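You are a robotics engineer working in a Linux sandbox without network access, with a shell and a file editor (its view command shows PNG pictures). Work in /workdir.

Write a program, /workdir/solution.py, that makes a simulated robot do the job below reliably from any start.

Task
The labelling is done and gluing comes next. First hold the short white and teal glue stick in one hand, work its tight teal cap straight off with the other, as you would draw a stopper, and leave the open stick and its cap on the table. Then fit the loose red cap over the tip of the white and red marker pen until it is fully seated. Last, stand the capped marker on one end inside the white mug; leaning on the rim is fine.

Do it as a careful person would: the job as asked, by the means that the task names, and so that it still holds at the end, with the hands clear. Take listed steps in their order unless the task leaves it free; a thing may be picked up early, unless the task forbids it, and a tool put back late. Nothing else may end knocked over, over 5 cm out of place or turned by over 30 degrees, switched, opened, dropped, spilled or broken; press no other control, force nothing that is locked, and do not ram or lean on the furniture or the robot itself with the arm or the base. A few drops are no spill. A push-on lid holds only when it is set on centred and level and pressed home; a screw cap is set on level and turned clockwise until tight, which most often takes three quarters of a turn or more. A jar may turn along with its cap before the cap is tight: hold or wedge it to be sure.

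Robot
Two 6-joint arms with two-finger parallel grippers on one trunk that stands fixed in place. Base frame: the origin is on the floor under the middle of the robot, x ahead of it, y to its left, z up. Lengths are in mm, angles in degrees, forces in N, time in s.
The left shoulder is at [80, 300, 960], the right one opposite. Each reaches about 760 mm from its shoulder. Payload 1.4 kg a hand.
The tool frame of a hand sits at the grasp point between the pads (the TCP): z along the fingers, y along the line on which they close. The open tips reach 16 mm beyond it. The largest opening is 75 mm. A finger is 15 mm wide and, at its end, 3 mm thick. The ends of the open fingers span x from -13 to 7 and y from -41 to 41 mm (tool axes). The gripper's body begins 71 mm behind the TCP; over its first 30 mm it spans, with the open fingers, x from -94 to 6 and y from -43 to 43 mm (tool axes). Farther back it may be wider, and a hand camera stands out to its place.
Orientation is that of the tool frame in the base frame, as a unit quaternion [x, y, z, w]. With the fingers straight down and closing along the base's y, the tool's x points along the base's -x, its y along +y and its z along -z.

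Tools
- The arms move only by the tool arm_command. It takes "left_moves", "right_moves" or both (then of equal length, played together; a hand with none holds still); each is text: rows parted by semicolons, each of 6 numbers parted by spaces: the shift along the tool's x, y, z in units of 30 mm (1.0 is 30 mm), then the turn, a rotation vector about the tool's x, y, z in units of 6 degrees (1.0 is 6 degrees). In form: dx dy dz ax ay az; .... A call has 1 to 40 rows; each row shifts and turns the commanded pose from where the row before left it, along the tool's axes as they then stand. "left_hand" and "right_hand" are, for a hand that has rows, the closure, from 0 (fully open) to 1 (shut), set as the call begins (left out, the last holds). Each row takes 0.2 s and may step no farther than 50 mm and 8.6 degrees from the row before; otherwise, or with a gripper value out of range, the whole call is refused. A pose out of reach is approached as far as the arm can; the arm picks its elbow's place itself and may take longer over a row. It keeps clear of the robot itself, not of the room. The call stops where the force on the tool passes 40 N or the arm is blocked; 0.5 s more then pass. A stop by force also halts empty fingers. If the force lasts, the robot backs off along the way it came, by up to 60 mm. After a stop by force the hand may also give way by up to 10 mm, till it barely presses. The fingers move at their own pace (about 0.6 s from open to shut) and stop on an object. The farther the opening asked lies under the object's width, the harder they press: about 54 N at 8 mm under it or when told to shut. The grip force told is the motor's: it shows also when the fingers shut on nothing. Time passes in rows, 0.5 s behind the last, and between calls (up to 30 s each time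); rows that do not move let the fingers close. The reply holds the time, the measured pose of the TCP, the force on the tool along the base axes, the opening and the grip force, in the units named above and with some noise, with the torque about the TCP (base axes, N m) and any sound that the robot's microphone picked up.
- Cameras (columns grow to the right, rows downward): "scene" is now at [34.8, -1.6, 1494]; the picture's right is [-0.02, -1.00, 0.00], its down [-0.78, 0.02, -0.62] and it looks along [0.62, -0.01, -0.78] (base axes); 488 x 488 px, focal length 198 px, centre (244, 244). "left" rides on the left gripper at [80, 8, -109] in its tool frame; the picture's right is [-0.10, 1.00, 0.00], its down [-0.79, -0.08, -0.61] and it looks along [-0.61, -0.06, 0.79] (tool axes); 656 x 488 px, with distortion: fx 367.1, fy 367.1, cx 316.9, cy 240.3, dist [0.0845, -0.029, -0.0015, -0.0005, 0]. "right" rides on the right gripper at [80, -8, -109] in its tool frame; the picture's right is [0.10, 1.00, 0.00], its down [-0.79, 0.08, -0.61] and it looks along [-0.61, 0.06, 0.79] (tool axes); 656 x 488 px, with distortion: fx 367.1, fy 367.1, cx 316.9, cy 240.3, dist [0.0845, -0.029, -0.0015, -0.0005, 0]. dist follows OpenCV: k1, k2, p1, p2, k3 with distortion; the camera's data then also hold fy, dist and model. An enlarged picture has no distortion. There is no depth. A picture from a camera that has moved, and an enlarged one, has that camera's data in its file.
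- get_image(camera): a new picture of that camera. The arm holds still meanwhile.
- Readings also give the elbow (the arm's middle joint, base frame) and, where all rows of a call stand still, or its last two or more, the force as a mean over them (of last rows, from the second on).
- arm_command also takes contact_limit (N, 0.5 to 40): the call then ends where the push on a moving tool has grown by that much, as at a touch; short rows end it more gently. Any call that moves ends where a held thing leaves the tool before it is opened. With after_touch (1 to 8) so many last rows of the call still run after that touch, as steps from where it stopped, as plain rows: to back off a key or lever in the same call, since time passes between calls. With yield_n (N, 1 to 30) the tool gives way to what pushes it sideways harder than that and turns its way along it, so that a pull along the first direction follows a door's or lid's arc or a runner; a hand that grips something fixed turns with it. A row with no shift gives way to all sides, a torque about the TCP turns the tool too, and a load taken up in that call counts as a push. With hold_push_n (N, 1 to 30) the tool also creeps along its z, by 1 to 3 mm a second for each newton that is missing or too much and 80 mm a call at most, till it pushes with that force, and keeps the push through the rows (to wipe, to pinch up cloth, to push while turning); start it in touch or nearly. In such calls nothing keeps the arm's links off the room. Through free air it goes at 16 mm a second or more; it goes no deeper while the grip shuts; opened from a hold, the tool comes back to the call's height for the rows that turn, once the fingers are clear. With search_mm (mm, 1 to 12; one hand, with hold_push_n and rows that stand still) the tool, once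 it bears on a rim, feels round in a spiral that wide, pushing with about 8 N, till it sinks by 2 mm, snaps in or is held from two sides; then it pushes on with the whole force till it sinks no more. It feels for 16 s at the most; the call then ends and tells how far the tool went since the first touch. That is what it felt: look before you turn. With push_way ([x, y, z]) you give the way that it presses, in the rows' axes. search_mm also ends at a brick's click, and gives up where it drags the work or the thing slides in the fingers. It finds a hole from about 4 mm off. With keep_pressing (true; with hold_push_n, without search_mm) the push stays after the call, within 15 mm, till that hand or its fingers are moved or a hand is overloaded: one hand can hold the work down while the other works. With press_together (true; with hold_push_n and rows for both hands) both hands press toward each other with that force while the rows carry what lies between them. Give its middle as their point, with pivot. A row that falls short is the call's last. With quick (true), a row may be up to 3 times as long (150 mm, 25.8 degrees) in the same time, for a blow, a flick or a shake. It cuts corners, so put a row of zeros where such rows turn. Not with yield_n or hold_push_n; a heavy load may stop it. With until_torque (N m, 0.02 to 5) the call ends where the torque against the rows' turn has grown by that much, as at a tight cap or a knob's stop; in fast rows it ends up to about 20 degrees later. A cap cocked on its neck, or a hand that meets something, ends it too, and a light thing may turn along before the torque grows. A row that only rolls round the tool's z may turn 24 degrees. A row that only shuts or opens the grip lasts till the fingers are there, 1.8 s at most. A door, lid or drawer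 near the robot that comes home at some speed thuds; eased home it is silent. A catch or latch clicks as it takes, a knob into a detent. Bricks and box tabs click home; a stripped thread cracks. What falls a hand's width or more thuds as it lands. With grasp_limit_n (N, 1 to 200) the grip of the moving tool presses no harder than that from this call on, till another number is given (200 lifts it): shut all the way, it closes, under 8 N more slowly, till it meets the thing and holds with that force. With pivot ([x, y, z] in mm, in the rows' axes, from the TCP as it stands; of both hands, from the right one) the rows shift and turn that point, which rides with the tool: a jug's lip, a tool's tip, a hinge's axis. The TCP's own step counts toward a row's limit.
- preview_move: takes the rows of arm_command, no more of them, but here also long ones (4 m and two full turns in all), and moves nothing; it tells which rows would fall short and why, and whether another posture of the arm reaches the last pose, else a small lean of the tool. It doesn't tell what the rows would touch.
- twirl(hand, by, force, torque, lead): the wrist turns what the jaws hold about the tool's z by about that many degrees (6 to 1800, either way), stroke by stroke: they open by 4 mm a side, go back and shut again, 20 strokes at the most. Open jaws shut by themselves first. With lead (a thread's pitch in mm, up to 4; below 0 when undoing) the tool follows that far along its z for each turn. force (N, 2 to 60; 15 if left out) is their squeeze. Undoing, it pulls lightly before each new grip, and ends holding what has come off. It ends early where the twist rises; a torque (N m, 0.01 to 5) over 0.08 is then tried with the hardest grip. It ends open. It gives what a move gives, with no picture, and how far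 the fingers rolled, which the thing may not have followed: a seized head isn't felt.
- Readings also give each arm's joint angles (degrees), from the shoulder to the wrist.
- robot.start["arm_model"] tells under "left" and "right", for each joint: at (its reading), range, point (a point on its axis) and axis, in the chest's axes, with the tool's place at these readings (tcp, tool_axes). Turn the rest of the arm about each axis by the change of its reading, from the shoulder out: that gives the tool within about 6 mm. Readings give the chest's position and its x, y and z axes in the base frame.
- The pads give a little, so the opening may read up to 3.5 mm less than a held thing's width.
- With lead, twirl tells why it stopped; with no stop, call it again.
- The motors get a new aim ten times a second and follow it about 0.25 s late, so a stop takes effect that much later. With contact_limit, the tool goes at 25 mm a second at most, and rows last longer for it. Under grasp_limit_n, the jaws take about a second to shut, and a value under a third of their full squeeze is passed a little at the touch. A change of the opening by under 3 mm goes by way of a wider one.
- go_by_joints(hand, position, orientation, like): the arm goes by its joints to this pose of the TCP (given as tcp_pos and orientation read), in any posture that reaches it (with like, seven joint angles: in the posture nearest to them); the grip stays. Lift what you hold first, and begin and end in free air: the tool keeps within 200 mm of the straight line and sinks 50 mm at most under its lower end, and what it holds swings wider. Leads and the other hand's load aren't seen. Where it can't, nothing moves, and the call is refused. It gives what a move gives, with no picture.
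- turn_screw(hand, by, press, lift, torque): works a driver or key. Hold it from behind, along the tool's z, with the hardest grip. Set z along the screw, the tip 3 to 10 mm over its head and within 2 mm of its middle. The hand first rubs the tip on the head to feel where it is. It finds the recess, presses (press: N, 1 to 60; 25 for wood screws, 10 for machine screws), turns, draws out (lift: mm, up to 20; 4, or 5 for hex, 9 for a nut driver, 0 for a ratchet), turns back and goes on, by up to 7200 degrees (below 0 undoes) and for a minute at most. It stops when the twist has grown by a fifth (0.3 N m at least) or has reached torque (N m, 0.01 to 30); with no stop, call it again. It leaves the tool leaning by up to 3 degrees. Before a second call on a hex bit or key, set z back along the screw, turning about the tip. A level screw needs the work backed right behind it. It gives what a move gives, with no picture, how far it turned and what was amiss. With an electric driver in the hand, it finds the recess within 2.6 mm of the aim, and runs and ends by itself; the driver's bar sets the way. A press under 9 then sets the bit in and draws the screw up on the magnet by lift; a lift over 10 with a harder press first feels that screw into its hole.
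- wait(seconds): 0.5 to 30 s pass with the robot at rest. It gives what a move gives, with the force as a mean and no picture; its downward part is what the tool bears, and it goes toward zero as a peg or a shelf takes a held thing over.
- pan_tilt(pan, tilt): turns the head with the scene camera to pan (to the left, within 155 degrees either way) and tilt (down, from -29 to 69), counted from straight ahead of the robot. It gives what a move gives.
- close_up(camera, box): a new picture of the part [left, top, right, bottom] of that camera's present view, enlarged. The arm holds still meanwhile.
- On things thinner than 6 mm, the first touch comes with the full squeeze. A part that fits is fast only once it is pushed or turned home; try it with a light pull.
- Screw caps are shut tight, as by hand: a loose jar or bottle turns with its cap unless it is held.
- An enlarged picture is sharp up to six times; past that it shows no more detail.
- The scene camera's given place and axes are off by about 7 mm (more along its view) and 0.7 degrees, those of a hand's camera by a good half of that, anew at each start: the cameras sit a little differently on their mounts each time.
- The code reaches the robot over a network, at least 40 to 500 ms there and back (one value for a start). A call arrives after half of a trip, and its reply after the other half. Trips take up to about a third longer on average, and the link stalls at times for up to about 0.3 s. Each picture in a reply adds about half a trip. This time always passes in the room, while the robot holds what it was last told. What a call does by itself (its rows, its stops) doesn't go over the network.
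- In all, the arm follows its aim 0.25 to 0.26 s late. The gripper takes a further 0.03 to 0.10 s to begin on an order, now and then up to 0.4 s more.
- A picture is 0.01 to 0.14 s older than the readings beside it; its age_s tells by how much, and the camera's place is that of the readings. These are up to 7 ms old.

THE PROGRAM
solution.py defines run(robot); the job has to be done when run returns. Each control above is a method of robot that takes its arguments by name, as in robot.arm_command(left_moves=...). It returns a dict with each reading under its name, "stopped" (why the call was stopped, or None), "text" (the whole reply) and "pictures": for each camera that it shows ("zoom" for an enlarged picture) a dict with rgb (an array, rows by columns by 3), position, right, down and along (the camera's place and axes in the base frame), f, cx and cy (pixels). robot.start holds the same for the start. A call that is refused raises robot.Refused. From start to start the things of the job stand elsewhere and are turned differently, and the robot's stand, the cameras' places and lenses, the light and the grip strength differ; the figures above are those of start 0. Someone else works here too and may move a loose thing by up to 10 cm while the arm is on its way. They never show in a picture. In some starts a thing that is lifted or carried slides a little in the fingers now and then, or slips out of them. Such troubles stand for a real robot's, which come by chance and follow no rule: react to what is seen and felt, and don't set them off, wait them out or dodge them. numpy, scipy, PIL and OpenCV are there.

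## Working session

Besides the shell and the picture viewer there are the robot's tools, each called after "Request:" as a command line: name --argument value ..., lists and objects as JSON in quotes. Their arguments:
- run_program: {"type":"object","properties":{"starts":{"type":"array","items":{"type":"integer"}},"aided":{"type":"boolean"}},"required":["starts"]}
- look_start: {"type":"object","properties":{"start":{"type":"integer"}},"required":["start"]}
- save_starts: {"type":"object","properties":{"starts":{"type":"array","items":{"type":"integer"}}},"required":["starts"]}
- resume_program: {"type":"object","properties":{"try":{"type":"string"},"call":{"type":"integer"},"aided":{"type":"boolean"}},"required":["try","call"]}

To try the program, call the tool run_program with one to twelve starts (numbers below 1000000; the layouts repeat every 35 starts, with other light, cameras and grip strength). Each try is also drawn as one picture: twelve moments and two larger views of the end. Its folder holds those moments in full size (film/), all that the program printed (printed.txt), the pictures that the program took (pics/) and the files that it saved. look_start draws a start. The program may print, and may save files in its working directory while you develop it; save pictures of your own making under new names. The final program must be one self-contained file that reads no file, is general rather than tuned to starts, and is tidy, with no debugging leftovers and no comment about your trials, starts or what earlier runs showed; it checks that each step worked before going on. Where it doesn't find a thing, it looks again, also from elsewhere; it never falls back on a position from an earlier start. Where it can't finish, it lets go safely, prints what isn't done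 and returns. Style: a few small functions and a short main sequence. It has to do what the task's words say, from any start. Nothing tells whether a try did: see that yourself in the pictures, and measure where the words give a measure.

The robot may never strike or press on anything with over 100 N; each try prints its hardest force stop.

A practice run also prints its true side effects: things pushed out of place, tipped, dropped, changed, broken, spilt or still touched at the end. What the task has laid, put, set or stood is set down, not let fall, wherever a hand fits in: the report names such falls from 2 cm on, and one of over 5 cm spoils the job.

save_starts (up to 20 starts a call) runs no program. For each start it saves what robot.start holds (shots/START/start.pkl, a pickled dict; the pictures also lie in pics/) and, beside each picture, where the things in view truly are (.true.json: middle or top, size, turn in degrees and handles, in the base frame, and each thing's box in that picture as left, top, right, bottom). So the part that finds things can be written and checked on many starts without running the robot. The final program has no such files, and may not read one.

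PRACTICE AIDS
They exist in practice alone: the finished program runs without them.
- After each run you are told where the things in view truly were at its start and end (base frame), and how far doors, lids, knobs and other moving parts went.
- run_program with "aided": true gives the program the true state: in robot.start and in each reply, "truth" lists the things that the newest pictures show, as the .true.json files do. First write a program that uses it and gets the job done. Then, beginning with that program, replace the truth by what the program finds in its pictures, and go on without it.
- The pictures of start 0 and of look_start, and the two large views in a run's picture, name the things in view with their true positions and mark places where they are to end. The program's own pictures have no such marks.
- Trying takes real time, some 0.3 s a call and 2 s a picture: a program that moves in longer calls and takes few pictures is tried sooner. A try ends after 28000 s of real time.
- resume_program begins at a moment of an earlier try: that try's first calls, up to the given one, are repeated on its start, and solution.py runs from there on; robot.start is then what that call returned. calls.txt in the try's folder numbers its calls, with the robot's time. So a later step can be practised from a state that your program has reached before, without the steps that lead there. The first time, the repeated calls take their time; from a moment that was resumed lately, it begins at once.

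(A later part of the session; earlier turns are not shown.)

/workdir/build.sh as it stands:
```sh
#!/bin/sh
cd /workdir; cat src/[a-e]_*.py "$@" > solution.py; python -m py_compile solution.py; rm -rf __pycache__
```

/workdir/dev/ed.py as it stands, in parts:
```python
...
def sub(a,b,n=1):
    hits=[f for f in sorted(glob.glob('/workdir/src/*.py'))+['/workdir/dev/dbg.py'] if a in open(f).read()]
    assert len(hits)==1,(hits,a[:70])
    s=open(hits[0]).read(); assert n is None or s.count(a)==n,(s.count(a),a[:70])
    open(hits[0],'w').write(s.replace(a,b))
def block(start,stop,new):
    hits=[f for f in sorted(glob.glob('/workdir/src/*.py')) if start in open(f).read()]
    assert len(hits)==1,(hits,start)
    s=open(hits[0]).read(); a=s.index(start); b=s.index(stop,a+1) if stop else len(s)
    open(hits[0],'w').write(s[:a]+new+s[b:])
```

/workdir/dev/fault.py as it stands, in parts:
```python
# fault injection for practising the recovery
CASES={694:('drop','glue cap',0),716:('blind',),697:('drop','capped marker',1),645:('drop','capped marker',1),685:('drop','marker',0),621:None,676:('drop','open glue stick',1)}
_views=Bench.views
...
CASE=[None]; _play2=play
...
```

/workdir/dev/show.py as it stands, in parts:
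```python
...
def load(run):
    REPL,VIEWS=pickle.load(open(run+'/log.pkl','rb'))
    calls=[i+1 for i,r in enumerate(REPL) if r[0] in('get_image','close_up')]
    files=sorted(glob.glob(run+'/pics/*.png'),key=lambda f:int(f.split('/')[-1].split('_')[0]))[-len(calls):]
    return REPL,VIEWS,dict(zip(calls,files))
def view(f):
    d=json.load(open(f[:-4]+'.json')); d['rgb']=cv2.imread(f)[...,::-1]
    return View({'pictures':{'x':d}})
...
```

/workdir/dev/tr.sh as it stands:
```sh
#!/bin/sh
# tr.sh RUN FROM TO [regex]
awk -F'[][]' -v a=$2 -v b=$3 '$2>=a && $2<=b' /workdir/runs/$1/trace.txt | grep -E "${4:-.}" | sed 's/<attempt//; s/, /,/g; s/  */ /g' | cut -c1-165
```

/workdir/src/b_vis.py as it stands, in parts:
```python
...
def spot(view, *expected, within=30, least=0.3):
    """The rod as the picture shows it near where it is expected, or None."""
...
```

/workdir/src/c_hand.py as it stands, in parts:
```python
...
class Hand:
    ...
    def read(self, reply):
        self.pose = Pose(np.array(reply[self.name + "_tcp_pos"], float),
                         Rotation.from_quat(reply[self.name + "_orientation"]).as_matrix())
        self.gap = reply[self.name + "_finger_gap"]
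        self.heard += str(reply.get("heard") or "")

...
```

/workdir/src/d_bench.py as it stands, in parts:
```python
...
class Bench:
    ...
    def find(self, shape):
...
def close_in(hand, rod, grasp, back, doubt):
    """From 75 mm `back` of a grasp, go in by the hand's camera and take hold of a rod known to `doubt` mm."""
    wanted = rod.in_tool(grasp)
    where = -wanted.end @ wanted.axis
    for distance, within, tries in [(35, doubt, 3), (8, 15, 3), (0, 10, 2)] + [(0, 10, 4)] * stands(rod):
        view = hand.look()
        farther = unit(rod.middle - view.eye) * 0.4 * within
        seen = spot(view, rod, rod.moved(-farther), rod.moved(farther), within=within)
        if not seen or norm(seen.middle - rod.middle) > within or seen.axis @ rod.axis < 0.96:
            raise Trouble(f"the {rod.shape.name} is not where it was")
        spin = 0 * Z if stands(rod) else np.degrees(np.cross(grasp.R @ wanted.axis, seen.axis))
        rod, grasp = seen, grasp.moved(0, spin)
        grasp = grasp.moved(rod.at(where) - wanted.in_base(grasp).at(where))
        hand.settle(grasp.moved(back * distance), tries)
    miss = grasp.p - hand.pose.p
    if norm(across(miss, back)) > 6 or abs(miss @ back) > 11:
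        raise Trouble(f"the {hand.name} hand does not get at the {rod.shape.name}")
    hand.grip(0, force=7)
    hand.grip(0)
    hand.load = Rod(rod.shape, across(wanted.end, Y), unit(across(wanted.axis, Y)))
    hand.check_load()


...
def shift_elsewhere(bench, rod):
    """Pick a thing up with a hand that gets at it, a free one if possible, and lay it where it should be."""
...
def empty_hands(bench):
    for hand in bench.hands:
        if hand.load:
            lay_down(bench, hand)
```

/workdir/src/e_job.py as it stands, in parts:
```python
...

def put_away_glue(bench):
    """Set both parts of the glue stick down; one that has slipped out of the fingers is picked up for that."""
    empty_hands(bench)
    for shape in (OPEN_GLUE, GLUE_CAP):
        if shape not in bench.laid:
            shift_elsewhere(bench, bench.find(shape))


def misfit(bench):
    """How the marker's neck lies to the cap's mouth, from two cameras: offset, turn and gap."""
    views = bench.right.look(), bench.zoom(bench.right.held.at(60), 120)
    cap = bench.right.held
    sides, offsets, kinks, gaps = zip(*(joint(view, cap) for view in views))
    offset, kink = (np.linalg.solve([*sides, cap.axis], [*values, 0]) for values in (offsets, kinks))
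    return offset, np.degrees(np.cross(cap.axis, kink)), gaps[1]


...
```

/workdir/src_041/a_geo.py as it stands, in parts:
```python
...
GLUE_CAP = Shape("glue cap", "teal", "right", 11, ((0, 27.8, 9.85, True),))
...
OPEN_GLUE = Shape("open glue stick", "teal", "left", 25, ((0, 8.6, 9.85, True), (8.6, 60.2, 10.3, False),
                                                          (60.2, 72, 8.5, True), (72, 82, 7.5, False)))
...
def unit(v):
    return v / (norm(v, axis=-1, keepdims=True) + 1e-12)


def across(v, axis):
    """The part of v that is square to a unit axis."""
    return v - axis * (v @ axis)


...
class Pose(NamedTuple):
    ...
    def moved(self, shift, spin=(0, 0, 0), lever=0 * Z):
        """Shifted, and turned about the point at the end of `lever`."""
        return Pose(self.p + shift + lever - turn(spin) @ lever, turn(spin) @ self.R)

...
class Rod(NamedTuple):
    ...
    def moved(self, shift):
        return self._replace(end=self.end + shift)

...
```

Request:
run_program --starts '[148,149,150,151,154,155]' --aided true

```text
start 148: the program ran to its end; ended at 494 s after 360 calls; force stops 0; side effects: none; picture: runs/044_start148/film.png
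truly, at the start (base frame, mm): glue stick middle [480.0, -141.0, 760.0], turned 0.0 degrees; marker pen middle [481.0, 3.0, 758.0], turned 0.0 degrees; mug middle [716.0, 48.0, 797.0], turned -175.0 degrees; glue stick cap middle [480.0, -174.0, 760.0], turned 0.0 degrees; rechargeable cell middle [629.0, 310.0, 760.0], turned -90.0 degrees; rechargeable cell middle [663.0, 310.0, 760.0], turned 90.0 degrees; obstacle block middle [660.0, -202.0, 795.0], turned 0.0 degrees; cell tray middle [680.0, 310.0, 755.0], turned -90.0 degrees; rechargeable cell middle [697.0, 310.0, 760.0], turned -90.0 degrees; marker pen cap middle [560.0, -10.0, 771.0], turned -90.0 degrees; rechargeable cell middle [731.0, 310.0, 760.0], turned 90.0 degrees; left robot wheel middle [621.0, -594.0, 779.0], turned to -0.0 degrees (shut 0.0, open 360.0); scale middle [705.0, 515.0, 759.0], turned -90.0 degrees; wheeled robot middle [640.0, -647.0, 814.0], turned -140.0 degrees; blue usb stick middle [799.0, -186.0, 754.0], turned -174.0 degrees
truly, at the end (base frame, mm): glue stick middle [397.0, 61.0, 761.0], turned -3.0 degrees; marker pen middle [718.0, 54.0, 826.0], turned -91.0 degrees; mug middle [716.0, 48.0, 797.0], turned -175.0 degrees; glue stick cap middle [481.0, -141.0, 761.0], turned -1.0 degrees; rechargeable cell middle [629.0, 310.0, 760.0], turned -90.0 degrees; left robot wheel middle [621.0, -594.0, 779.0], turned to -0.0 degrees (shut 0.0, open 360.0); obstacle block middle [660.0, -202.0, 795.0], turned 0.0 degrees; wheeled robot middle [640.0, -647.0, 814.0], turned -140.0 degrees; cell tray middle [680.0, 310.0, 755.0], turned -90.0 degrees; scale tare button middle [619.0, 460.0, 769.0], slid to -0.0 (shut 0.0, open 2.0); wire offcut middle [721.0, 400.0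, 751.0], turned -70.0 degrees; blue usb stick middle [799.0, -186.0, 754.0], turned -174.0 degrees
truly, parts that move: left robot wheel turns from 0 (shut) to 360 (open) degrees: -0 at the start, -0 to -0 on the way, -0 at the end; scale tare button slides from 0 (shut) to 2 (open) mm: -0 at the start, -0 to -0 on the way, -0 at the end; test button slides from 0 (shut) to 2 (open) mm: -0 at the start, -0 to -0 on the way, -0 at the end; cell tester bay spring contact slides from 0 (shut) to 4 (open) mm: -0 at the start, -0 to -0 on the way, -0 at the end
[0] ('blind',)
[360] Done.

start 149: the program ran to its end; ended at 528 s after 388 calls; force stops 0; side effects: none; picture: runs/044_start149/film.png
truly, at the start (base frame, mm): glue stick middle [480.0, 9.0, 760.0], turned 0.0 degrees; marker pen middle [481.0, 153.0, 758.0], turned 0.0 degrees; mug middle [697.0, 148.0, 797.0], turned 89.0 degrees; marker pen cap middle [560.0, 140.0, 771.0], turned -90.0 degrees; glue stick cap middle [480.0, -24.0, 760.0], turned 0.0 degrees; wheeled robot middle [640.0, -497.0, 814.0], turned -140.0 degrees; robot power switch middle [656.0, -507.0, 846.0], slid to 7.0 (shut 0.0, open 7.0); cell tray middle [680.0, 460.0, 755.0], turned -90.0 degrees; obstacle block middle [660.0, -52.0, 795.0], turned 0.0 degrees
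truly, at the end (base frame, mm): glue stick middle [408.0, 60.0, 761.0], turned -1.0 degrees; marker pen middle [705.0, 128.0, 830.0], turned -91.0 degrees; mug middle [697.0, 147.0, 797.0], turned 88.0 degrees; left robot wheel middle [621.0, -444.0, 779.0], turned to -0.0 degrees (shut 0.0, open 360.0); wheeled robot middle [640.0, -497.0, 814.0], turned -140.0 degrees; rechargeable cell middle [629.0, 460.0, 760.0], turned -90.0 degrees; rechargeable cell middle [663.0, 460.0, 760.0], turned 90.0 degrees; cell tray middle [680.0, 460.0, 755.0], turned -90.0 degrees; rechargeable cell middle [697.0, 460.0, 760.0], turned -90.0 degrees; rechargeable cell middle [731.0, 460.0, 760.0], turned 90.0 degrees; glue stick cap middle [482.0, -38.0, 760.0], turned 1.0 degrees; marker pen cap middle [705.0, 128.0, 778.0], turned -171.0 degrees; scale middle [705.0, 665.0, 759.0], turned -90.0 degrees; obstacle block middle [660.0, -52.0, 795.0], turned 0.0 degrees
truly, parts that move: robot power switch slides from 0 (shut) to 7 (open) mm: 7 at the start, 7 to 7 on the way, 7 at the end; left robot wheel turns from 0 (shut) to 360 (open) degrees: -0 at the start, -0 to -0 on the way, -0 at the end; cell tester bay spring contact slides from 0 (shut) to 4 (open) mm: -0 at the start, -0 to -0 on the way, -0 at the end; test button slides from 0 (shut) to 2 (open) mm: -0 at the start, -0 to -0 on the way, -0 at the end; scale tare button slides from 0 (shut) to 2 (open) mm: -0 at the start, -0 to -0 on the way, -0 at the end; right charger bay spring contact slides from 0 (shut) to 4 (open) mm: -0 at the start, -0 to -0 on the way, -0 at the end
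[0] ('drop', 'capped marker', 1)
[264] dropped at [ 552.   264.7 1003.6]
[265] Trouble: the capped marker slipped out of the left hand
[388] Done.

start 150: the program ran to its end; ended at 336 s after 240 calls; force stops 0; side effects: none; picture: runs/044_start150/film.png
truly, at the start (base frame, mm): glue stick middle [480.0, -91.0, 760.0], turned 0.0 degrees; marker pen middle [481.0, 53.0, 758.0], turned 0.0 degrees; mug middle [694.0, 144.0, 797.0], turned 164.0 degrees; glue stick cap middle [480.0, -124.0, 760.0], turned 0.0 degrees; rechargeable cell middle [629.0, 360.0, 760.0], turned -90.0 degrees; rechargeable cell middle [663.0, 360.0, 760.0], turned 90.0 degrees; obstacle block middle [660.0, -152.0, 795.0], turned 0.0 degrees; cell tray middle [680.0, 360.0, 755.0], turned -90.0 degrees; marker pen cap middle [560.0, 40.0, 771.0], turned -90.0 degrees; rechargeable cell middle [697.0, 360.0, 760.0], turned -90.0 degrees; left robot wheel middle [621.0, -544.0, 779.0], turned to -0.0 degrees (shut 0.0, open 360.0); rechargeable cell middle [731.0, 360.0, 760.0], turned 90.0 degrees; wheeled robot middle [640.0, -597.0, 814.0], turned -140.0 degrees; scale middle [705.0, 565.0, 759.0], turned -90.0 degrees
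truly, at the end (base frame, mm): glue stick middle [400.0, 58.0, 761.0], turned 2.0 degrees; marker pen middle [481.0, 53.0, 758.0], turned 0.0 degrees; mug middle [694.0, 144.0, 797.0], turned 164.0 degrees; glue stick cap middle [453.0, -274.0, 764.0], turned -4.0 degrees; obstacle block middle [660.0, -152.0, 795.0], turned 0.0 degrees; rechargeable cell middle [629.0, 360.0, 760.0], turned -90.0 degrees; rechargeable cell middle [663.0, 360.0, 760.0], turned 90.0 degrees; cell tray middle [680.0, 360.0, 755.0], turned -90.0 degrees; rechargeable cell middle [697.0, 360.0, 760.0], turned -90.0 degrees; left robot wheel middle [621.0, -544.0, 779.0], turned to -0.0 degrees (shut 0.0, open 360.0); marker pen cap middle [560.0, 40.0, 771.0], turned -90.0 degrees; rechargeable cell middle [731.0, 360.0, 760.0], turned 90.0 degrees; scale middle [705.0, 565.0, 759.0], turned -90.0 degrees; wheeled robot middle [640.0, -597.0, 814.0], turned -140.0 degrees; blue usb stick middle [799.0, -136.0, 754.0], turned -174.0 degrees; red usb stick middle [859.0, -131.0, 754.0], turned -174.0 degrees
truly, parts that move: left robot wheel turns from 0 (shut) to 360 (open) degrees: -0 at the start, -0 to -0 on the way, -0 at the end; scale tare button slides from 0 (shut) to 2 (open) mm: -0 at the start, -0 to -0 on the way, -0 at the end; test button slides from 0 (shut) to 2 (open) mm: -0 at the start, -0 to -0 on the way, -0 at the end
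[0] ('drop', 'glue cap', 0)
[76] dropped at [ 449.1 -309.2  909.3]
[77] Trouble: the glue cap slipped out of the right hand
[120] Trouble: the glue cap is not where it was
[142] Trouble: the glue cap is not where it was
[166] Trouble: the glue cap is not where it was
[188] Trouble: the glue cap is not where it was
[210] Trouble: the glue cap is not where it was
[234] Trouble: the glue cap is not where it was
[240] Not done: leave the glue stick and its cap on the table; cap the marker; stand the marker in the mug

start 151: the program ran to its end; ended at 616 s after 450 calls; force stops 0; side effects: none; picture: runs/044_start151/film.png
truly, at the start (base frame, mm): glue stick middle [380.0, -91.0, 760.0], turned 0.0 degrees; marker pen middle [381.0, 53.0, 758.0], turned 0.0 degrees; mug middle [645.0, -6.0, 797.0], turned -70.0 degrees; rechargeable cell middle [529.0, 360.0, 760.0], turned -90.0 degrees; rechargeable cell middle [563.0, 360.0, 760.0], turned 90.0 degrees; glue stick cap middle [380.0, -124.0, 760.0], turned 0.0 degrees; cell tray middle [580.0, 360.0, 755.0], turned -90.0 degrees; obstacle block middle [560.0, -152.0, 795.0], turned 0.0 degrees; rechargeable cell middle [597.0, 360.0, 760.0], turned -90.0 degrees; scale tare button middle [519.0, 510.0, 769.0], slid to -0.0 (shut 0.0, open 2.0); rechargeable cell middle [631.0, 360.0, 760.0], turned 90.0 degrees; left robot wheel middle [521.0, -544.0, 779.0], turned to -0.0 degrees (shut 0.0, open 360.0); marker pen cap middle [460.0, 40.0, 771.0], turned -90.0 degrees; wheeled robot middle [540.0, -597.0, 814.0], turned -140.0 degrees; scale middle [605.0, 565.0, 759.0], turned -90.0 degrees; blue usb stick middle [699.0, -136.0, 754.0], turned -174.0 degrees
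truly, at the end (base frame, mm): glue stick middle [293.0, 89.0, 761.0], turned -5.0 degrees; marker pen middle [627.0, 15.0, 823.0], turned -174.0 degrees; mug middle [644.0, -6.0, 797.0], turned -71.0 degrees; rechargeable cell middle [529.0, 360.0, 760.0], turned -90.0 degrees; rechargeable cell middle [563.0, 360.0, 760.0], turned 90.0 degrees; left robot wheel middle [521.0, -544.0, 779.0], turned to -0.0 degrees (shut 0.0, open 360.0); cell tray middle [580.0, 360.0, 755.0], turned -90.0 degrees; rechargeable cell middle [597.0, 360.0, 760.0], turned -90.0 degrees; wheeled robot middle [540.0, -597.0, 814.0], turned -140.0 degrees; rechargeable cell middle [631.0, 360.0, 760.0], turned 90.0 degrees; scale middle [605.0, 565.0, 759.0], turned -90.0 degrees; obstacle block middle [560.0, -152.0, 795.0], turned 0.0 degrees; glue stick cap middle [385.0, -97.0, 760.0], turned 0.0 degrees; cell tester middle [768.0, 345.0, 764.0], turned -84.0 degrees; blue usb stick middle [699.0, -136.0, 754.0], turned -174.0 degrees; cross screwdriver middle [815.0, 475.0, 765.0], turned -10.0 degrees
truly, parts that move: scale tare button slides from 0 (shut) to 2 (open) mm: -0 at the start, -0 to -0 on the way, -0 at the end; left robot wheel turns from 0 (shut) to 360 (open) degrees: -0 at the start, -0 to -0 on the way, -0 at the end; cell tester bay spring contact slides from 0 (shut) to 4 (open) mm: -0 at the start, -0 to -0 on the way, -0 at the end; test button slides from 0 (shut) to 2 (open) mm: -0 at the start, -0 to -0 on the way, -0 at the end; trackpad slides from 0 (shut) to 1 (open) mm: -0 at the start, -0 to -0 on the way, -0 at the end; right charger bay spring contact slides from 0 (shut) to 4 (open) mm: -0 at the start, -0 to -0 on the way, -0 at the end; left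 charger bay spring contact slides from 0 (shut) to 4 (open) mm: -0 at the start, -0 to -0 on the way, -0 at the end
[0] ('drop', 'capped marker', 1)
[148] Trouble: the marker is not where it was
[233] dropped at [ 529.8  209.  1002.3]
[234] Trouble: the capped marker slipped out of the left hand
[252] Trouble: the capped marker is not where it was
[271] Trouble: the capped marker is not where it was
[290] Trouble: the capped marker is not where it was
[307] Trouble: the capped marker is not where it was
[326] Trouble: the capped marker is not where it was
[450] Done.

start 154: the program ran to its end; ended at 453 s after 302 calls; force stops 0; side effects: none; picture: runs/044_start154/film.png
truly, at the start (base frame, mm): glue stick middle [430.0, 9.0, 760.0], turned 0.0 degrees; marker pen middle [431.0, 153.0, 758.0], turned 0.0 degrees; mug middle [621.0, 103.0, 797.0], turned 113.0 degrees; left robot wheel middle [571.0, -444.0, 779.0], turned to -0.0 degrees (shut 0.0, open 360.0); wheeled robot middle [590.0, -497.0, 814.0], turned -140.0 degrees; glue stick cap middle [430.0, -24.0, 760.0], turned 0.0 degrees; robot power switch middle [606.0, -507.0, 846.0], slid to 7.0 (shut 0.0, open 7.0); obstacle block middle [610.0, -52.0, 795.0], turned 0.0 degrees; marker pen cap middle [510.0, 140.0, 771.0], turned -90.0 degrees
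truly, at the end (base frame, mm): glue stick middle [347.0, 86.0, 760.0], turned 2.0 degrees; marker pen middle [641.0, 83.0, 830.0], turned -101.0 degrees; mug middle [621.0, 103.0, 797.0], turned 113.0 degrees; left robot wheel middle [571.0, -444.0, 779.0], turned to -0.0 degrees (shut 0.0, open 360.0); wheeled robot middle [590.0, -497.0, 814.0], turned -140.0 degrees; rechargeable cell middle [579.0, 460.0, 760.0], turned -90.0 degrees; rechargeable cell middle [613.0, 460.0, 760.0], turned 90.0 degrees; cell tray middle [630.0, 460.0, 755.0], turned -90.0 degrees; rechargeable cell middle [647.0, 460.0, 760.0], turned -90.0 degrees; rechargeable cell middle [681.0, 460.0, 760.0], turned 90.0 degrees; glue stick cap middle [422.0, -54.0, 760.0], turned 1.0 degrees; marker pen cap middle [641.0, 83.0, 778.0], turned 161.0 degrees; scale middle [655.0, 665.0, 759.0], turned -90.0 degrees; obstacle block middle [610.0, -52.0, 795.0], turned 0.0 degrees; cell tester middle [818.0, 445.0, 764.0], turned -84.0 degrees
truly, parts that move: left robot wheel turns from 0 (shut) to 360 (open) degrees: -0 at the start, -0 to -0 on the way, -0 at the end; robot power switch slides from 0 (shut) to 7 (open) mm: 7 at the start, 7 to 7 on the way, 7 at the end; scale tare button slides from 0 (shut) to 2 (open) mm: -0 at the start, -0 to -0 on the way, -0 at the end; trackpad slides from 0 (shut) to 1 (open) mm: -0 at the start, -0 to -0 on the way, -0 at the end; cell tester bay spring contact slides from 0 (shut) to 4 (open) mm: -0 at the start, -0 to -0 on the way, -0 at the end; test button slides from 0 (shut) to 2 (open) mm: -0 at the start, -0 to -0 on the way, -0 at the end
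[0] None
[141] Trouble: the marker is not where it was
[302] Done.

start 155: the program ran to its end; ended at 406 s after 285 calls; force stops 0; side effects: glue stick was dropped, not set down; picture: runs/044_start155/film.png
truly, at the start (base frame, mm): glue stick middle [430.0, -41.0, 760.0], turned 0.0 degrees; marker pen middle [431.0, 103.0, 758.0], turned 0.0 degrees; mug middle [676.0, 182.0, 797.0], turned 41.0 degrees; glue stick cap middle [430.0, -74.0, 760.0], turned 0.0 degrees; left robot wheel middle [571.0, -494.0, 779.0], turned to -0.0 degrees (shut 0.0, open 360.0); obstacle block middle [610.0, -102.0, 795.0], turned 0.0 degrees; wheeled robot middle [590.0, -547.0, 814.0], turned -140.0 degrees; marker pen cap middle [510.0, 90.0, 771.0], turned -90.0 degrees; blue usb stick middle [749.0, -86.0, 754.0], turned -174.0 degrees
truly, at the end (base frame, mm): glue stick middle [355.0, 137.0, 761.0], turned 1.0 degrees; marker pen middle [679.0, 169.0, 830.0], turned -92.0 degrees; mug middle [676.0, 182.0, 797.0], turned 41.0 degrees; rechargeable cell middle [579.0, 410.0, 760.0], turned -90.0 degrees; left robot wheel middle [571.0, -494.0, 779.0], turned to -0.0 degrees (shut 0.0, open 360.0); rechargeable cell middle [613.0, 410.0, 760.0], turned 90.0 degrees; wheeled robot middle [590.0, -547.0, 814.0], turned -140.0 degrees; cell tray middle [630.0, 410.0, 755.0], turned -90.0 degrees; rechargeable cell middle [647.0, 410.0, 760.0], turned -90.0 degrees; rechargeable cell middle [681.0, 410.0, 760.0], turned 90.0 degrees; scale middle [655.0, 615.0, 759.0], turned -90.0 degrees; obstacle block middle [610.0, -102.0, 795.0], turned 0.0 degrees; marker pen cap middle [679.0, 169.0, 778.0], turned 171.0 degrees; glue stick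 cap middle [449.0, -62.0, 760.0], turned -1.0 degrees; test button middle [801.0, 381.0, 768.0], slid to -0.0 (shut 0.0, open 2.0); cell tester middle [818.0, 395.0, 764.0], turned -84.0 degrees
truly, parts that move: left robot wheel turns from 0 (shut) to 360 (open) degrees: -0 at the start, -0 to -0 on the way, -0 at the end; scale tare button slides from 0 (shut) to 2 (open) mm: -0 at the start, -0 to -0 on the way, -0 at the end; test button slides from 0 (shut) to 2 (open) mm: -0 at the start, -0 to -0 on the way, -0 at the end; cell tester bay spring contact slides from 0 (shut) to 4 (open) mm: -0 at the start, -0 to -0 on the way, -0 at the end; right charger bay spring contact slides from 0 (shut) to 4 (open) mm: -0 at the start, -0 to -0 on the way, -0 at the end; left charger bay spring contact slides from 0 (shut) to 4 (open) mm: -0 at the start, -0 to -0 on the way, -0 at the end
[0] ('drop', 'open glue stick', 1)
[75] dropped at [402.6 256.3 909.4]
[76] Trouble: the open glue stick slipped out of the left hand
[285] Done.
```

```bash
cd /workdir && export PYTHONPATH=$PYTHONPATH:dev; dev/tr.sh 044_start155 76 150 'fit open|PRINT|EXTRA|mv l play<lower' | cut -c1-150 | tail -14;  dev/tr.sh 044_start155 76 110 'fit open' | head -2; dev/tr.sh 043_start155 97 110 'fit' | head -2; echo; dev/tr.sh 044_start150 105 121 'fit|PRINT' | cut -c1-150; dev/tr.sh 044_start151 236 345 'fit|PRINT' | cut -c1-150 | awk 'NR<8 || NR>28'; python dev/show.py runs/044_start150 $(dev/tr.sh 044_start150 105 121 'fit' | sed 's/^\[\([0-9]*\)\].*/\1/' | tail -3); cp v/m.png v/m1.png;  python dev/show.py runs/044_start151 $(dev/tr.sh 044_start151 236 253 'fit' | sed 's/^\[\([0-9]*\)\].*/\1/' | tail -3); python -c "
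import cv2,numpy as np; a,b=cv2.imread('v/m1.png'),cv2.imread('v/m.png'); w=min(a.shape[1],b.shape[1]); cv2.imwrite('v/m.png',np.vstack([a[:,:w],b[:,:w]]))"
```

```text
[126] fit open glue stick share 0.35 REJECT end [446.16 425.06 909.28] axis [-0.121,-0.975,0.184]
[130] fit open glue stick share 0.45 REJECT end [362.39 177.87 792.04] axis [0.005,-1.0,0.01]
[131] mv l play<lower<lay_down at [361.6,140.9,798.7] lead [-1.8,2.7,-4.2] [0.4,0.4,-0.1] F [0.2,0.4,1.8] gap 19.7 marg 8
[132] mv l play<lower<lay_down at [361.4,141.3,794.6] lead [-1.6,2.3,-4.1] [0.4,0.5,-0.1] F [0.0,0.2,1.1] gap 19.7 marg 8
[133] mv l play<lower<lay_down at [361.0,141.2,790.9] lead [-1.2,2.4,-4.4] [0.4,0.5,-0.1] F [0.5,-0.4,1.4] gap 19.7 marg 8
[134] mv l play<lower<lay_down at [360.7,141.4,786.8] lead [-0.9,2.2,-4.3] [0.4,0.5,-0.1] F [-0.1,0.8,1.7] gap 19.7 marg 8
[135] mv l play<lower<lay_down at [360.7,141.2,782.7] lead [-0.9,2.4,-4.2] [0.4,0.4,-0.1] F [-0.1,-0.4,2.1] gap 19.7 marg 8
[136] mv l play<lower<lay_down at [360.5,141.4,778.7] lead [-0.7,2.2,-4.2] [0.4,0.4,-0.1] F [-1.0,0.8,1.9] gap 19.7 marg 8
[137] mv l play<lower<lay_down at [360.7,141.3,775.0] lead [-0.9,2.3,-4.5] [0.4,0.5,-0.1] F [0.2,-0.2,1.7] gap 19.7 marg 8
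[138] mv l play<lower<lay_down at [360.7,141.4,770.8] lead [-0.9,2.2,-4.3] [0.4,0.4,-0.1] F [-1.1,0.5,1.6] gap 19.7 marg 8
[139] mv l play<lower<lay_down at [360.9,141.3,769.0] lead [-1.1,2.3,-6.5] [0.4,0.5,-0.1] F [-0.4,-0.9,4.1] gap 19.7 marg 8
[140] mv l play<lower<lay_down at [361.1,141.3,768.7] lead [-1.3,2.3,-10.2] [0.4,0.5,-0.2] F [-1.1,-0.2,8.1] gap 19.7 marg 8
[141] mv l play<lower<lay_down at [361.5,141.1,768.6] lead [-1.7,2.5,-14.1] [0.5,0.6,-0.2] F [-2.1,1.4,9.9] gap 19.7 marg 8
[142] mv l play<lower<lay_down at [361.8,141.1,769.1] lead [-2.0,2.5,-6.6] [0.5,0.6,-0.2] F [-1.5,0.4,3.9] gap 19.7 marg 8
[101] fit open glue stick share 0.82 OK end [406.72 295.82 760.24] axis [0.017,-1.0,-0.002]
[102] fit open glue stick share 0.78 OK end [405.84 295.52 761.49] axis [0.023,-1.0,-0.015]
[106] fit glue cap share 0.99 OK end [ 448.79 -233.22 759.86] axis [0.117,0.993,-0.014]
[107] fit glue cap share 0.93 OK end [ 449.56 -233.28 760.05] axis [0.035,0.999,0.005]

[106] fit glue cap share 0.99 OK end [ 468.63 -269.34 776.57] axis [0.009,-0.006,-1.0]
[107] fit glue cap share 0.98 OK end [ 468.3 -269.59 777.03] axis [-0.003,-0.003,-1.0]
[111] fit glue cap share 1.00 OK end [ 450.7 -273.82 766.94] axis [-0.022,-0.029,-0.999]
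[116] fit glue cap share 0.72 OK end [ 450.81 -274.91 767.93] axis [-0.036,-0.021,-0.999]
[120] fit glue cap share 0.66 OK end [ 463.22 -274.56 764.63] axis [-0.045,-0.032,-0.999]
[120] PRINT Trouble: the glue cap is not where it was
[242] fit capped marker share 0.87 OK end [679.97 232.96 754.4 ] axis [-0.917,-0.398,0.002]
[243] fit capped marker share 0.94 OK end [680.13 233.73 755.49] axis [-0.914,-0.405,-0.019]
[247] fit capped marker share 0.74 OK end [690.29 241.52 746.18] axis [-0.903,-0.428,-0.041]
[252] fit capped marker share 0.76 OK end [676.53 240.23 755.91] axis [-0.882,-0.469,0.035]
[252] PRINT Trouble: the capped marker is not where it was
[261] fit capped marker share 0.83 OK end [677.46 231.93 756.59] axis [-0.918,-0.396,0.011]
[262] fit capped marker share 0.93 OK end [676.64 232.14 759.39] axis [-0.916,-0.402,-0.01]
[343] fit capped marker share 0.79 OK end [674.68 237.74 752.78] axis [-0.883,-0.467,0.052]
```

View /workdir/v/m.png

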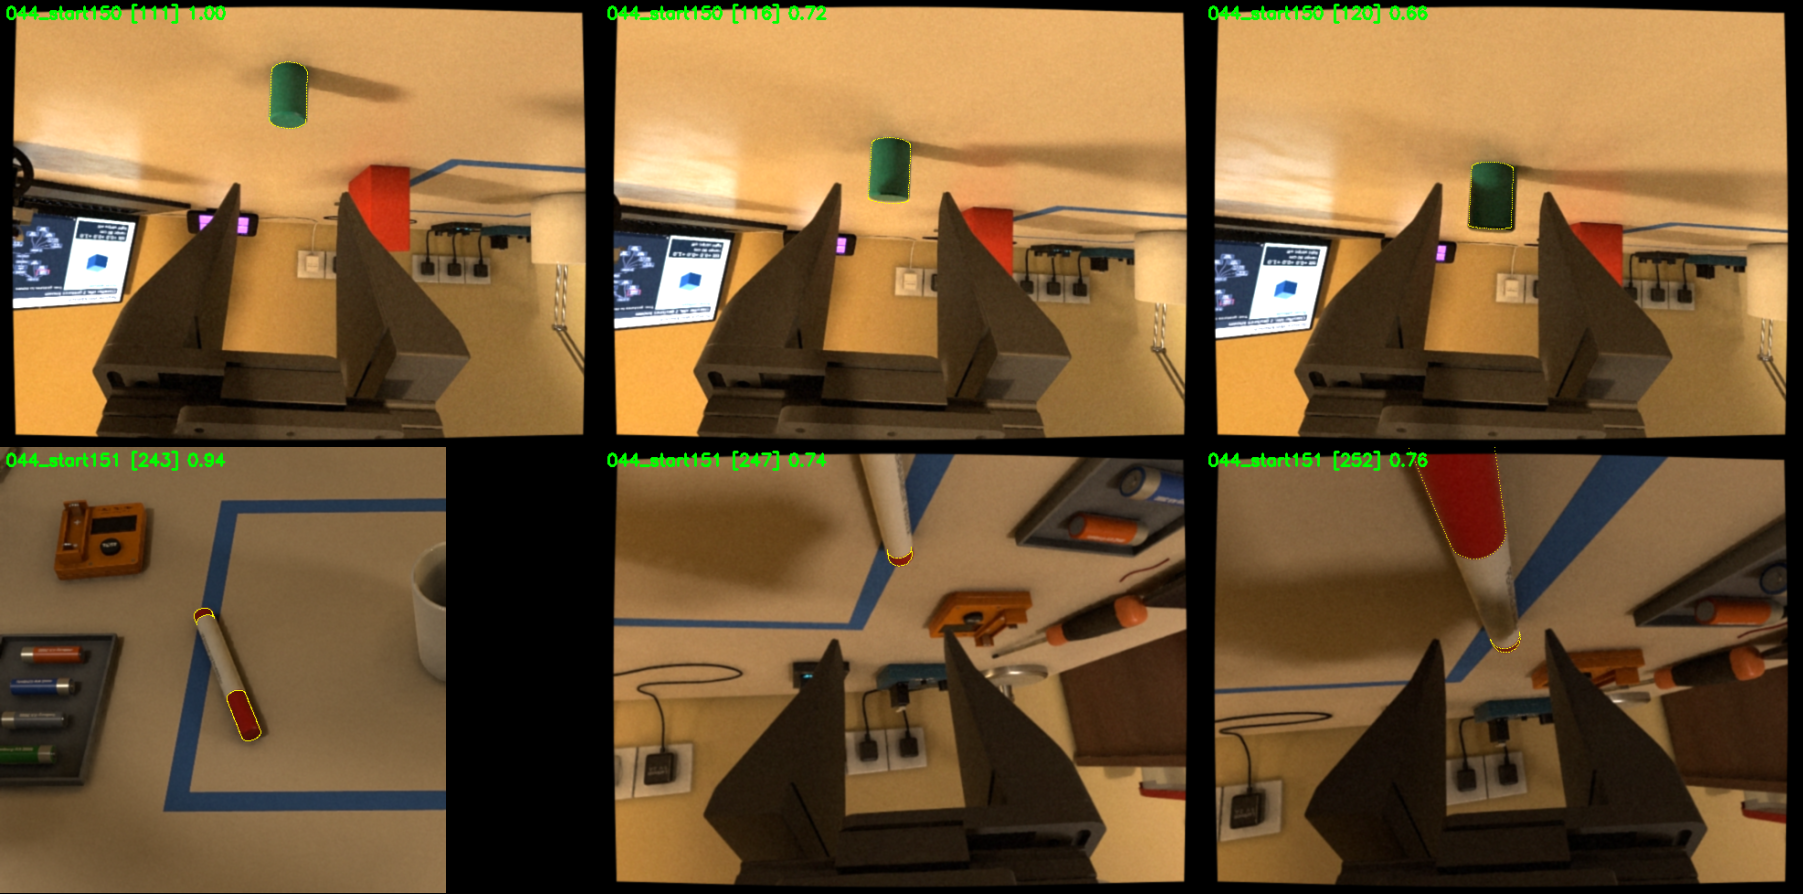

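```bash
cd /workdir && export PYTHONPATH=$PYTHONPATH:dev && ls runs/021_start0 && python - <<'E'
from ed import *
sub('''        farther = unit(rod.middle - view.eye) * 0.4 * within
        seen = spot(view, rod, rod.moved(-farther), rod.moved(farther), within=within)
        if not seen or norm(seen.middle - rod.middle) > within or seen.axis @ rod.axis < 0.96:
''','''        sight = unit(rod.middle - view.eye)
        seen = spot(view, *(rod.moved(sight * within * share) for share in (0, -0.4, 0.4)), within=within)
        jump = (seen or rod).middle - rod.middle
        if not seen or max(norm(across(jump, sight)), norm(jump) - 10) > within or seen.axis @ rod.axis < 0.96:
''')
block("def put_away_glue","def misfit",'''def put_away_glue(bench):
    """Set both parts of the glue stick down; one that has slipped out of the fingers is picked up for that."""
    for shape in (OPEN_GLUE, GLUE_CAP):
        if shape not in bench.laid | {hand.load.shape for hand in bench.hands if hand.load}:
            shift_elsewhere(bench, bench.find(shape))
    empty_hands(bench)


''')
E
grep -n -A12 "def put_away_glue" src/e_job.py; ./build.sh dev/dbg.py dev/fault.py && python -c "import solution" && awk 'length>120' src/*.py; echo ok
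```

```text
calls.txt
film
film.png
log.pkl
pics
printed.txt
solution.py
states.pkl
trace.txt
59:def put_away_glue(bench):
60-    """Set both parts of the glue stick down; one that has slipped out of the fingers is picked up for that."""
61-    for shape in (OPEN_GLUE, GLUE_CAP):
62-        if shape not in bench.laid | {hand.load.shape for hand in bench.hands if hand.load}:
63-            shift_elsewhere(bench, bench.find(shape))
64-    empty_hands(bench)
65-
66-
67-def misfit(bench):
68-    """How the marker's neck lies to the cap's mouth, from two cameras: offset, turn and gap."""
69-    views = bench.right.look(), bench.zoom(bench.right.held.at(60), 120)
70-    cap = bench.right.held
71-    sides, offsets, kinks, gaps = zip(*(joint(view, cap) for view in views))
ok
```

Request:
run_program --starts '[150,151,155]' --aided true

```text
start 150: the program ran to its end; ended at 401 s after 298 calls; force stops 0; side effects: none; picture: runs/045_start150/film.png
truly, at the start (base frame, mm): glue stick middle [480.0, -91.0, 760.0], turned 0.0 degrees; marker pen middle [481.0, 53.0, 758.0], turned 0.0 degrees; mug middle [694.0, 144.0, 797.0], turned 164.0 degrees; glue stick cap middle [480.0, -124.0, 760.0], turned 0.0 degrees; rechargeable cell middle [629.0, 360.0, 760.0], turned -90.0 degrees; rechargeable cell middle [663.0, 360.0, 760.0], turned 90.0 degrees; obstacle block middle [660.0, -152.0, 795.0], turned 0.0 degrees; cell tray middle [680.0, 360.0, 755.0], turned -90.0 degrees; marker pen cap middle [560.0, 40.0, 771.0], turned -90.0 degrees; rechargeable cell middle [697.0, 360.0, 760.0], turned -90.0 degrees; left robot wheel middle [621.0, -544.0, 779.0], turned to -0.0 degrees (shut 0.0, open 360.0); rechargeable cell middle [731.0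, 360.0, 760.0], turned 90.0 degrees; wheeled robot middle [640.0, -597.0, 814.0], turned -140.0 degrees; scale middle [705.0, 565.0, 759.0], turned -90.0 degrees
truly, at the end (base frame, mm): glue stick middle [424.0, 56.0, 761.0], turned 0.0 degrees; marker pen middle [696.0, 145.0, 825.0], turned -78.0 degrees; mug middle [693.0, 144.0, 797.0], turned 162.0 degrees; rechargeable cell middle [629.0, 360.0, 760.0], turned -90.0 degrees; left robot wheel middle [621.0, -544.0, 779.0], turned to -0.0 degrees (shut 0.0, open 360.0); rechargeable cell middle [663.0, 360.0, 760.0], turned 90.0 degrees; cell tray middle [680.0, 360.0, 755.0], turned -90.0 degrees; rechargeable cell middle [697.0, 360.0, 760.0], turned -90.0 degrees; wheeled robot middle [640.0, -597.0, 814.0], turned -140.0 degrees; rechargeable cell middle [731.0, 360.0, 760.0], turned 90.0 degrees; glue stick cap middle [502.0, -93.0, 764.0], turned 31.0 degrees; obstacle block middle [660.0, -152.0, 795.0], turned 0.0 degrees; scale middle [705.0, 565.0, 759.0], turned -90.0 degrees; marker pen cap middle [719.0, 141.0, 779.0], turned -159.0 degrees; test button middle [851.0, 331.0, 768.0], slid to -0.0 (shut 0.0, open 2.0)
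truly, parts that move: left robot wheel turns from 0 (shut) to 360 (open) degrees: -0 at the start, -0 to -0 on the way, -0 at the end; scale tare button slides from 0 (shut) to 2 (open) mm: -0 at the start, -0 to -0 on the way, -0 at the end; test button slides from 0 (shut) to 2 (open) mm: -0 at the start, -0 to -0 on the way, -0 at the end; right robot wheel turns from 0 (shut) to 360 (open) degrees: -0 at the start, -0 to -0 on the way, -0 at the end; cell tester bay spring contact slides from 0 (shut) to 4 (open) mm: -0 at the start, -0 to -0 on the way, -0 at the end
[0] ('drop', 'glue cap', 0)
[75] dropped at [ 450.7 -311.5  907.6]
[76] Trouble: the glue cap slipped out of the right hand
[298] Done.

start 151: the program ran to its end; ended at 490 s after 372 calls; force stops 0; side effects: none; picture: runs/045_start151/film.png
truly, at the start (base frame, mm): glue stick middle [380.0, -91.0, 760.0], turned 0.0 degrees; marker pen middle [381.0, 53.0, 758.0], turned 0.0 degrees; mug middle [645.0, -6.0, 797.0], turned -70.0 degrees; rechargeable cell middle [529.0, 360.0, 760.0], turned -90.0 degrees; rechargeable cell middle [563.0, 360.0, 760.0], turned 90.0 degrees; glue stick cap middle [380.0, -124.0, 760.0], turned 0.0 degrees; cell tray middle [580.0, 360.0, 755.0], turned -90.0 degrees; obstacle block middle [560.0, -152.0, 795.0], turned 0.0 degrees; rechargeable cell middle [597.0, 360.0, 760.0], turned -90.0 degrees; scale tare button middle [519.0, 510.0, 769.0], slid to -0.0 (shut 0.0, open 2.0); rechargeable cell middle [631.0, 360.0, 760.0], turned 90.0 degrees; left robot wheel middle [521.0, -544.0, 779.0], turned to -0.0 degrees (shut 0.0, open 360.0); marker pen cap middle [460.0, 40.0, 771.0], turned -90.0 degrees; wheeled robot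 middle [540.0, -597.0, 814.0], turned -140.0 degrees; scale middle [605.0, 565.0, 759.0], turned -90.0 degrees; blue usb stick middle [699.0, -136.0, 754.0], turned -174.0 degrees
truly, at the end (base frame, mm): glue stick middle [295.0, 71.0, 760.0], turned -5.0 degrees; marker pen middle [655.0, 5.0, 830.0], turned -151.0 degrees; mug middle [645.0, -6.0, 797.0], turned -70.0 degrees; rechargeable cell middle [529.0, 360.0, 760.0], turned -90.0 degrees; rechargeable cell middle [563.0, 360.0, 760.0], turned 90.0 degrees; left robot wheel middle [521.0, -544.0, 779.0], turned to -0.0 degrees (shut 0.0, open 360.0); cell tray middle [580.0, 360.0, 755.0], turned -90.0 degrees; rechargeable cell middle [597.0, 360.0, 760.0], turned -90.0 degrees; wheeled robot middle [540.0, -597.0, 814.0], turned -140.0 degrees; rechargeable cell middle [631.0, 360.0, 760.0], turned 90.0 degrees; scale middle [605.0, 565.0, 759.0], turned -90.0 degrees; obstacle block middle [560.0, -152.0, 795.0], turned 0.0 degrees; glue stick cap middle [384.0, -98.0, 760.0], turned 0.0 degrees; cell tester middle [768.0, 345.0, 764.0], turned -84.0 degrees; blue usb stick middle [699.0, -136.0, 754.0], turned -174.0 degrees; cross screwdriver middle [815.0, 475.0, 765.0], turned -10.0 degrees
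truly, parts that move: scale tare button slides from 0 (shut) to 2 (open) mm: -0 at the start, -0 to -0 on the way, -0 at the end; left robot wheel turns from 0 (shut) to 360 (open) degrees: -0 at the start, -0 to -0 on the way, -0 at the end; cell tester bay spring contact slides from 0 (shut) to 4 (open) mm: -0 at the start, -0 to -0 on the way, -0 at the end; test button slides from 0 (shut) to 2 (open) mm: -0 at the start, -0 to -0 on the way, -0 at the end; trackpad slides from 0 (shut) to 1 (open) mm: -0 at the start, -0 to -0 on the way, -0 at the end; right charger bay spring contact slides from 0 (shut) to 4 (open) mm: -0 at the start, -0 to -0 on the way, -0 at the end; left charger bay spring contact slides from 0 (shut) to 4 (open) mm: -0 at the start, -0 to -0 on the way, -0 at the end
[0] ('drop', 'capped marker', 1)
[152] Trouble: the marker is not where it was
[245] dropped at [ 533.3  200.7 1003.8]
[246] Trouble: the capped marker slipped out of the left hand
[372] Done.

start 155: the program ran to its end; ended at 438 s after 314 calls; force stops 0; side effects: glue stick was dropped, not set down; picture: runs/045_start155/film.png
truly, at the start (base frame, mm): glue stick middle [430.0, -41.0, 760.0], turned 0.0 degrees; marker pen middle [431.0, 103.0, 758.0], turned 0.0 degrees; mug middle [676.0, 182.0, 797.0], turned 41.0 degrees; glue stick cap middle [430.0, -74.0, 760.0], turned 0.0 degrees; left robot wheel middle [571.0, -494.0, 779.0], turned to -0.0 degrees (shut 0.0, open 360.0); obstacle block middle [610.0, -102.0, 795.0], turned 0.0 degrees; wheeled robot middle [590.0, -547.0, 814.0], turned -140.0 degrees; marker pen cap middle [510.0, 90.0, 771.0], turned -90.0 degrees; blue usb stick middle [749.0, -86.0, 754.0], turned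 -174.0 degrees
truly, at the end (base frame, mm): glue stick middle [363.0, 137.0, 761.0], turned 1.0 degrees; marker pen middle [680.0, 169.0, 830.0], turned -93.0 degrees; mug middle [676.0, 182.0, 797.0], turned 41.0 degrees; rechargeable cell middle [579.0, 410.0, 760.0], turned -90.0 degrees; left robot wheel middle [571.0, -494.0, 779.0], turned to -0.0 degrees (shut 0.0, open 360.0); rechargeable cell middle [613.0, 410.0, 760.0], turned 90.0 degrees; wheeled robot middle [590.0, -547.0, 814.0], turned -140.0 degrees; cell tray middle [630.0, 410.0, 755.0], turned -90.0 degrees; rechargeable cell middle [647.0, 410.0, 760.0], turned -90.0 degrees; rechargeable cell middle [681.0, 410.0, 760.0], turned 90.0 degrees; scale middle [655.0, 615.0, 759.0], turned -90.0 degrees; obstacle block middle [610.0, -102.0, 795.0], turned 0.0 degrees; marker pen cap middle [680.0, 169.0, 778.0], turned 172.0 degrees; glue stick cap middle [438.0, -61.0, 761.0], turned -1.0 degrees; test button middle [801.0, 381.0, 768.0], slid to -0.0 (shut 0.0, open 2.0); cell tester middle [818.0, 395.0, 764.0], turned -84.0 degrees
truly, parts that move: left robot wheel turns from 0 (shut) to 360 (open) degrees: -0 at the start, -0 to -0 on the way, -0 at the end; scale tare button slides from 0 (shut) to 2 (open) mm: -0 at the start, -0 to -0 on the way, -0 at the end; test button slides from 0 (shut) to 2 (open) mm: -0 at the start, -0 to -0 on the way, -0 at the end; cell tester bay spring contact slides from 0 (shut) to 4 (open) mm: -0 at the start, -0 to -0 on the way, -0 at the end; right charger bay spring contact slides from 0 (shut) to 4 (open) mm: -0 at the start, -0 to -0 on the way, -0 at the end; left charger bay spring contact slides from 0 (shut) to 4 (open) mm: -0 at the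 start, -0 to -0 on the way, -0 at the end
[0] ('drop', 'open glue stick', 1)
[80] dropped at [403.7 258.6 906.9]
[81] Trouble: the open glue stick slipped out of the left hand
[314] Done.
```

```bash
cd /workdir && python - <<'E'
s=open('dev/fault.py').read()
s=s.replace("676:('drop','open glue stick',1)","676:('again',)")
s+='''
_put=put_away_glue
def put2(bench):
    _put(bench)
    if CASE[0]==('again',): CASE[0]=None; shift_elsewhere(bench,bench.find(OPEN_GLUE))
STEPS=STEPS[:2]+((STEPS[2][0],put2),)+STEPS[3:]
'''
open('dev/fault.py','w').write(s)
E
./build.sh dev/dbg.py dev/fault.py && python -c "import solution"; echo ok
```

```text
ok
```

Request:
run_program --starts '[155]' --aided true

```text
start 155: the program ran to its end; ended at 460 s after 314 calls; force stops 0; side effects: none; picture: runs/046_start155/film.png
truly, at the start (base frame, mm): glue stick middle [430.0, -41.0, 760.0], turned 0.0 degrees; marker pen middle [431.0, 103.0, 758.0], turned 0.0 degrees; mug middle [676.0, 182.0, 797.0], turned 41.0 degrees; glue stick cap middle [430.0, -74.0, 760.0], turned 0.0 degrees; left robot wheel middle [571.0, -494.0, 779.0], turned to -0.0 degrees (shut 0.0, open 360.0); obstacle block middle [610.0, -102.0, 795.0], turned 0.0 degrees; wheeled robot middle [590.0, -547.0, 814.0], turned -140.0 degrees; marker pen cap middle [510.0, 90.0, 771.0], turned -90.0 degrees; blue usb stick middle [749.0, -86.0, 754.0], turned -174.0 degrees
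truly, at the end (base frame, mm): glue stick middle [362.0, 80.0, 761.0], turned 2.0 degrees; marker pen middle [678.0, 170.0, 830.0], turned -91.0 degrees; mug middle [676.0, 182.0, 797.0], turned 41.0 degrees; rechargeable cell middle [579.0, 410.0, 760.0], turned -90.0 degrees; left robot wheel middle [571.0, -494.0, 779.0], turned to -0.0 degrees (shut 0.0, open 360.0); rechargeable cell middle [613.0, 410.0, 760.0], turned 90.0 degrees; wheeled robot middle [590.0, -547.0, 814.0], turned -140.0 degrees; cell tray middle [630.0, 410.0, 755.0], turned -90.0 degrees; rechargeable cell middle [647.0, 410.0, 760.0], turned -90.0 degrees; rechargeable cell middle [681.0, 410.0, 760.0], turned 90.0 degrees; scale middle [655.0, 615.0, 759.0], turned -90.0 degrees; obstacle block middle [610.0, -102.0, 795.0], turned 0.0 degrees; marker pen cap middle [678.0, 170.0, 778.0], turned 172.0 degrees; glue stick cap middle [448.0, -62.0, 761.0], turned 0.0 degrees; test button middle [801.0, 381.0, 768.0], slid to -0.0 (shut 0.0, open 2.0); cell tester middle [818.0, 395.0, 764.0], turned -84.0 degrees
truly, parts that move: left robot wheel turns from 0 (shut) to 360 (open) degrees: -0 at the start, -0 to -0 on the way, -0 at the end; scale tare button slides from 0 (shut) to 2 (open) mm: -0 at the start, -0 to -0 on the way, -0 at the end; test button slides from 0 (shut) to 2 (open) mm: -0 at the start, -0 to -0 on the way, -0 at the end; cell tester bay spring contact slides from 0 (shut) to 4 (open) mm: -0 at the start, -0 to -0 on the way, -0 at the end; right charger bay spring contact slides from 0 (shut) to 4 (open) mm: -0 at the start, -0 to -0 on the way, -0 at the end; left charger bay spring contact slides from 0 (shut) to 4 (open) mm: -0 at the start, -0 to -0 on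 the way, -0 at the end
[0] ('again',)
[314] Done.
```

```bash
cd /workdir && cp -r src src_047 && ./build.sh dev/dbg.py && python -c "import solution"
```

```text
(no output)
```

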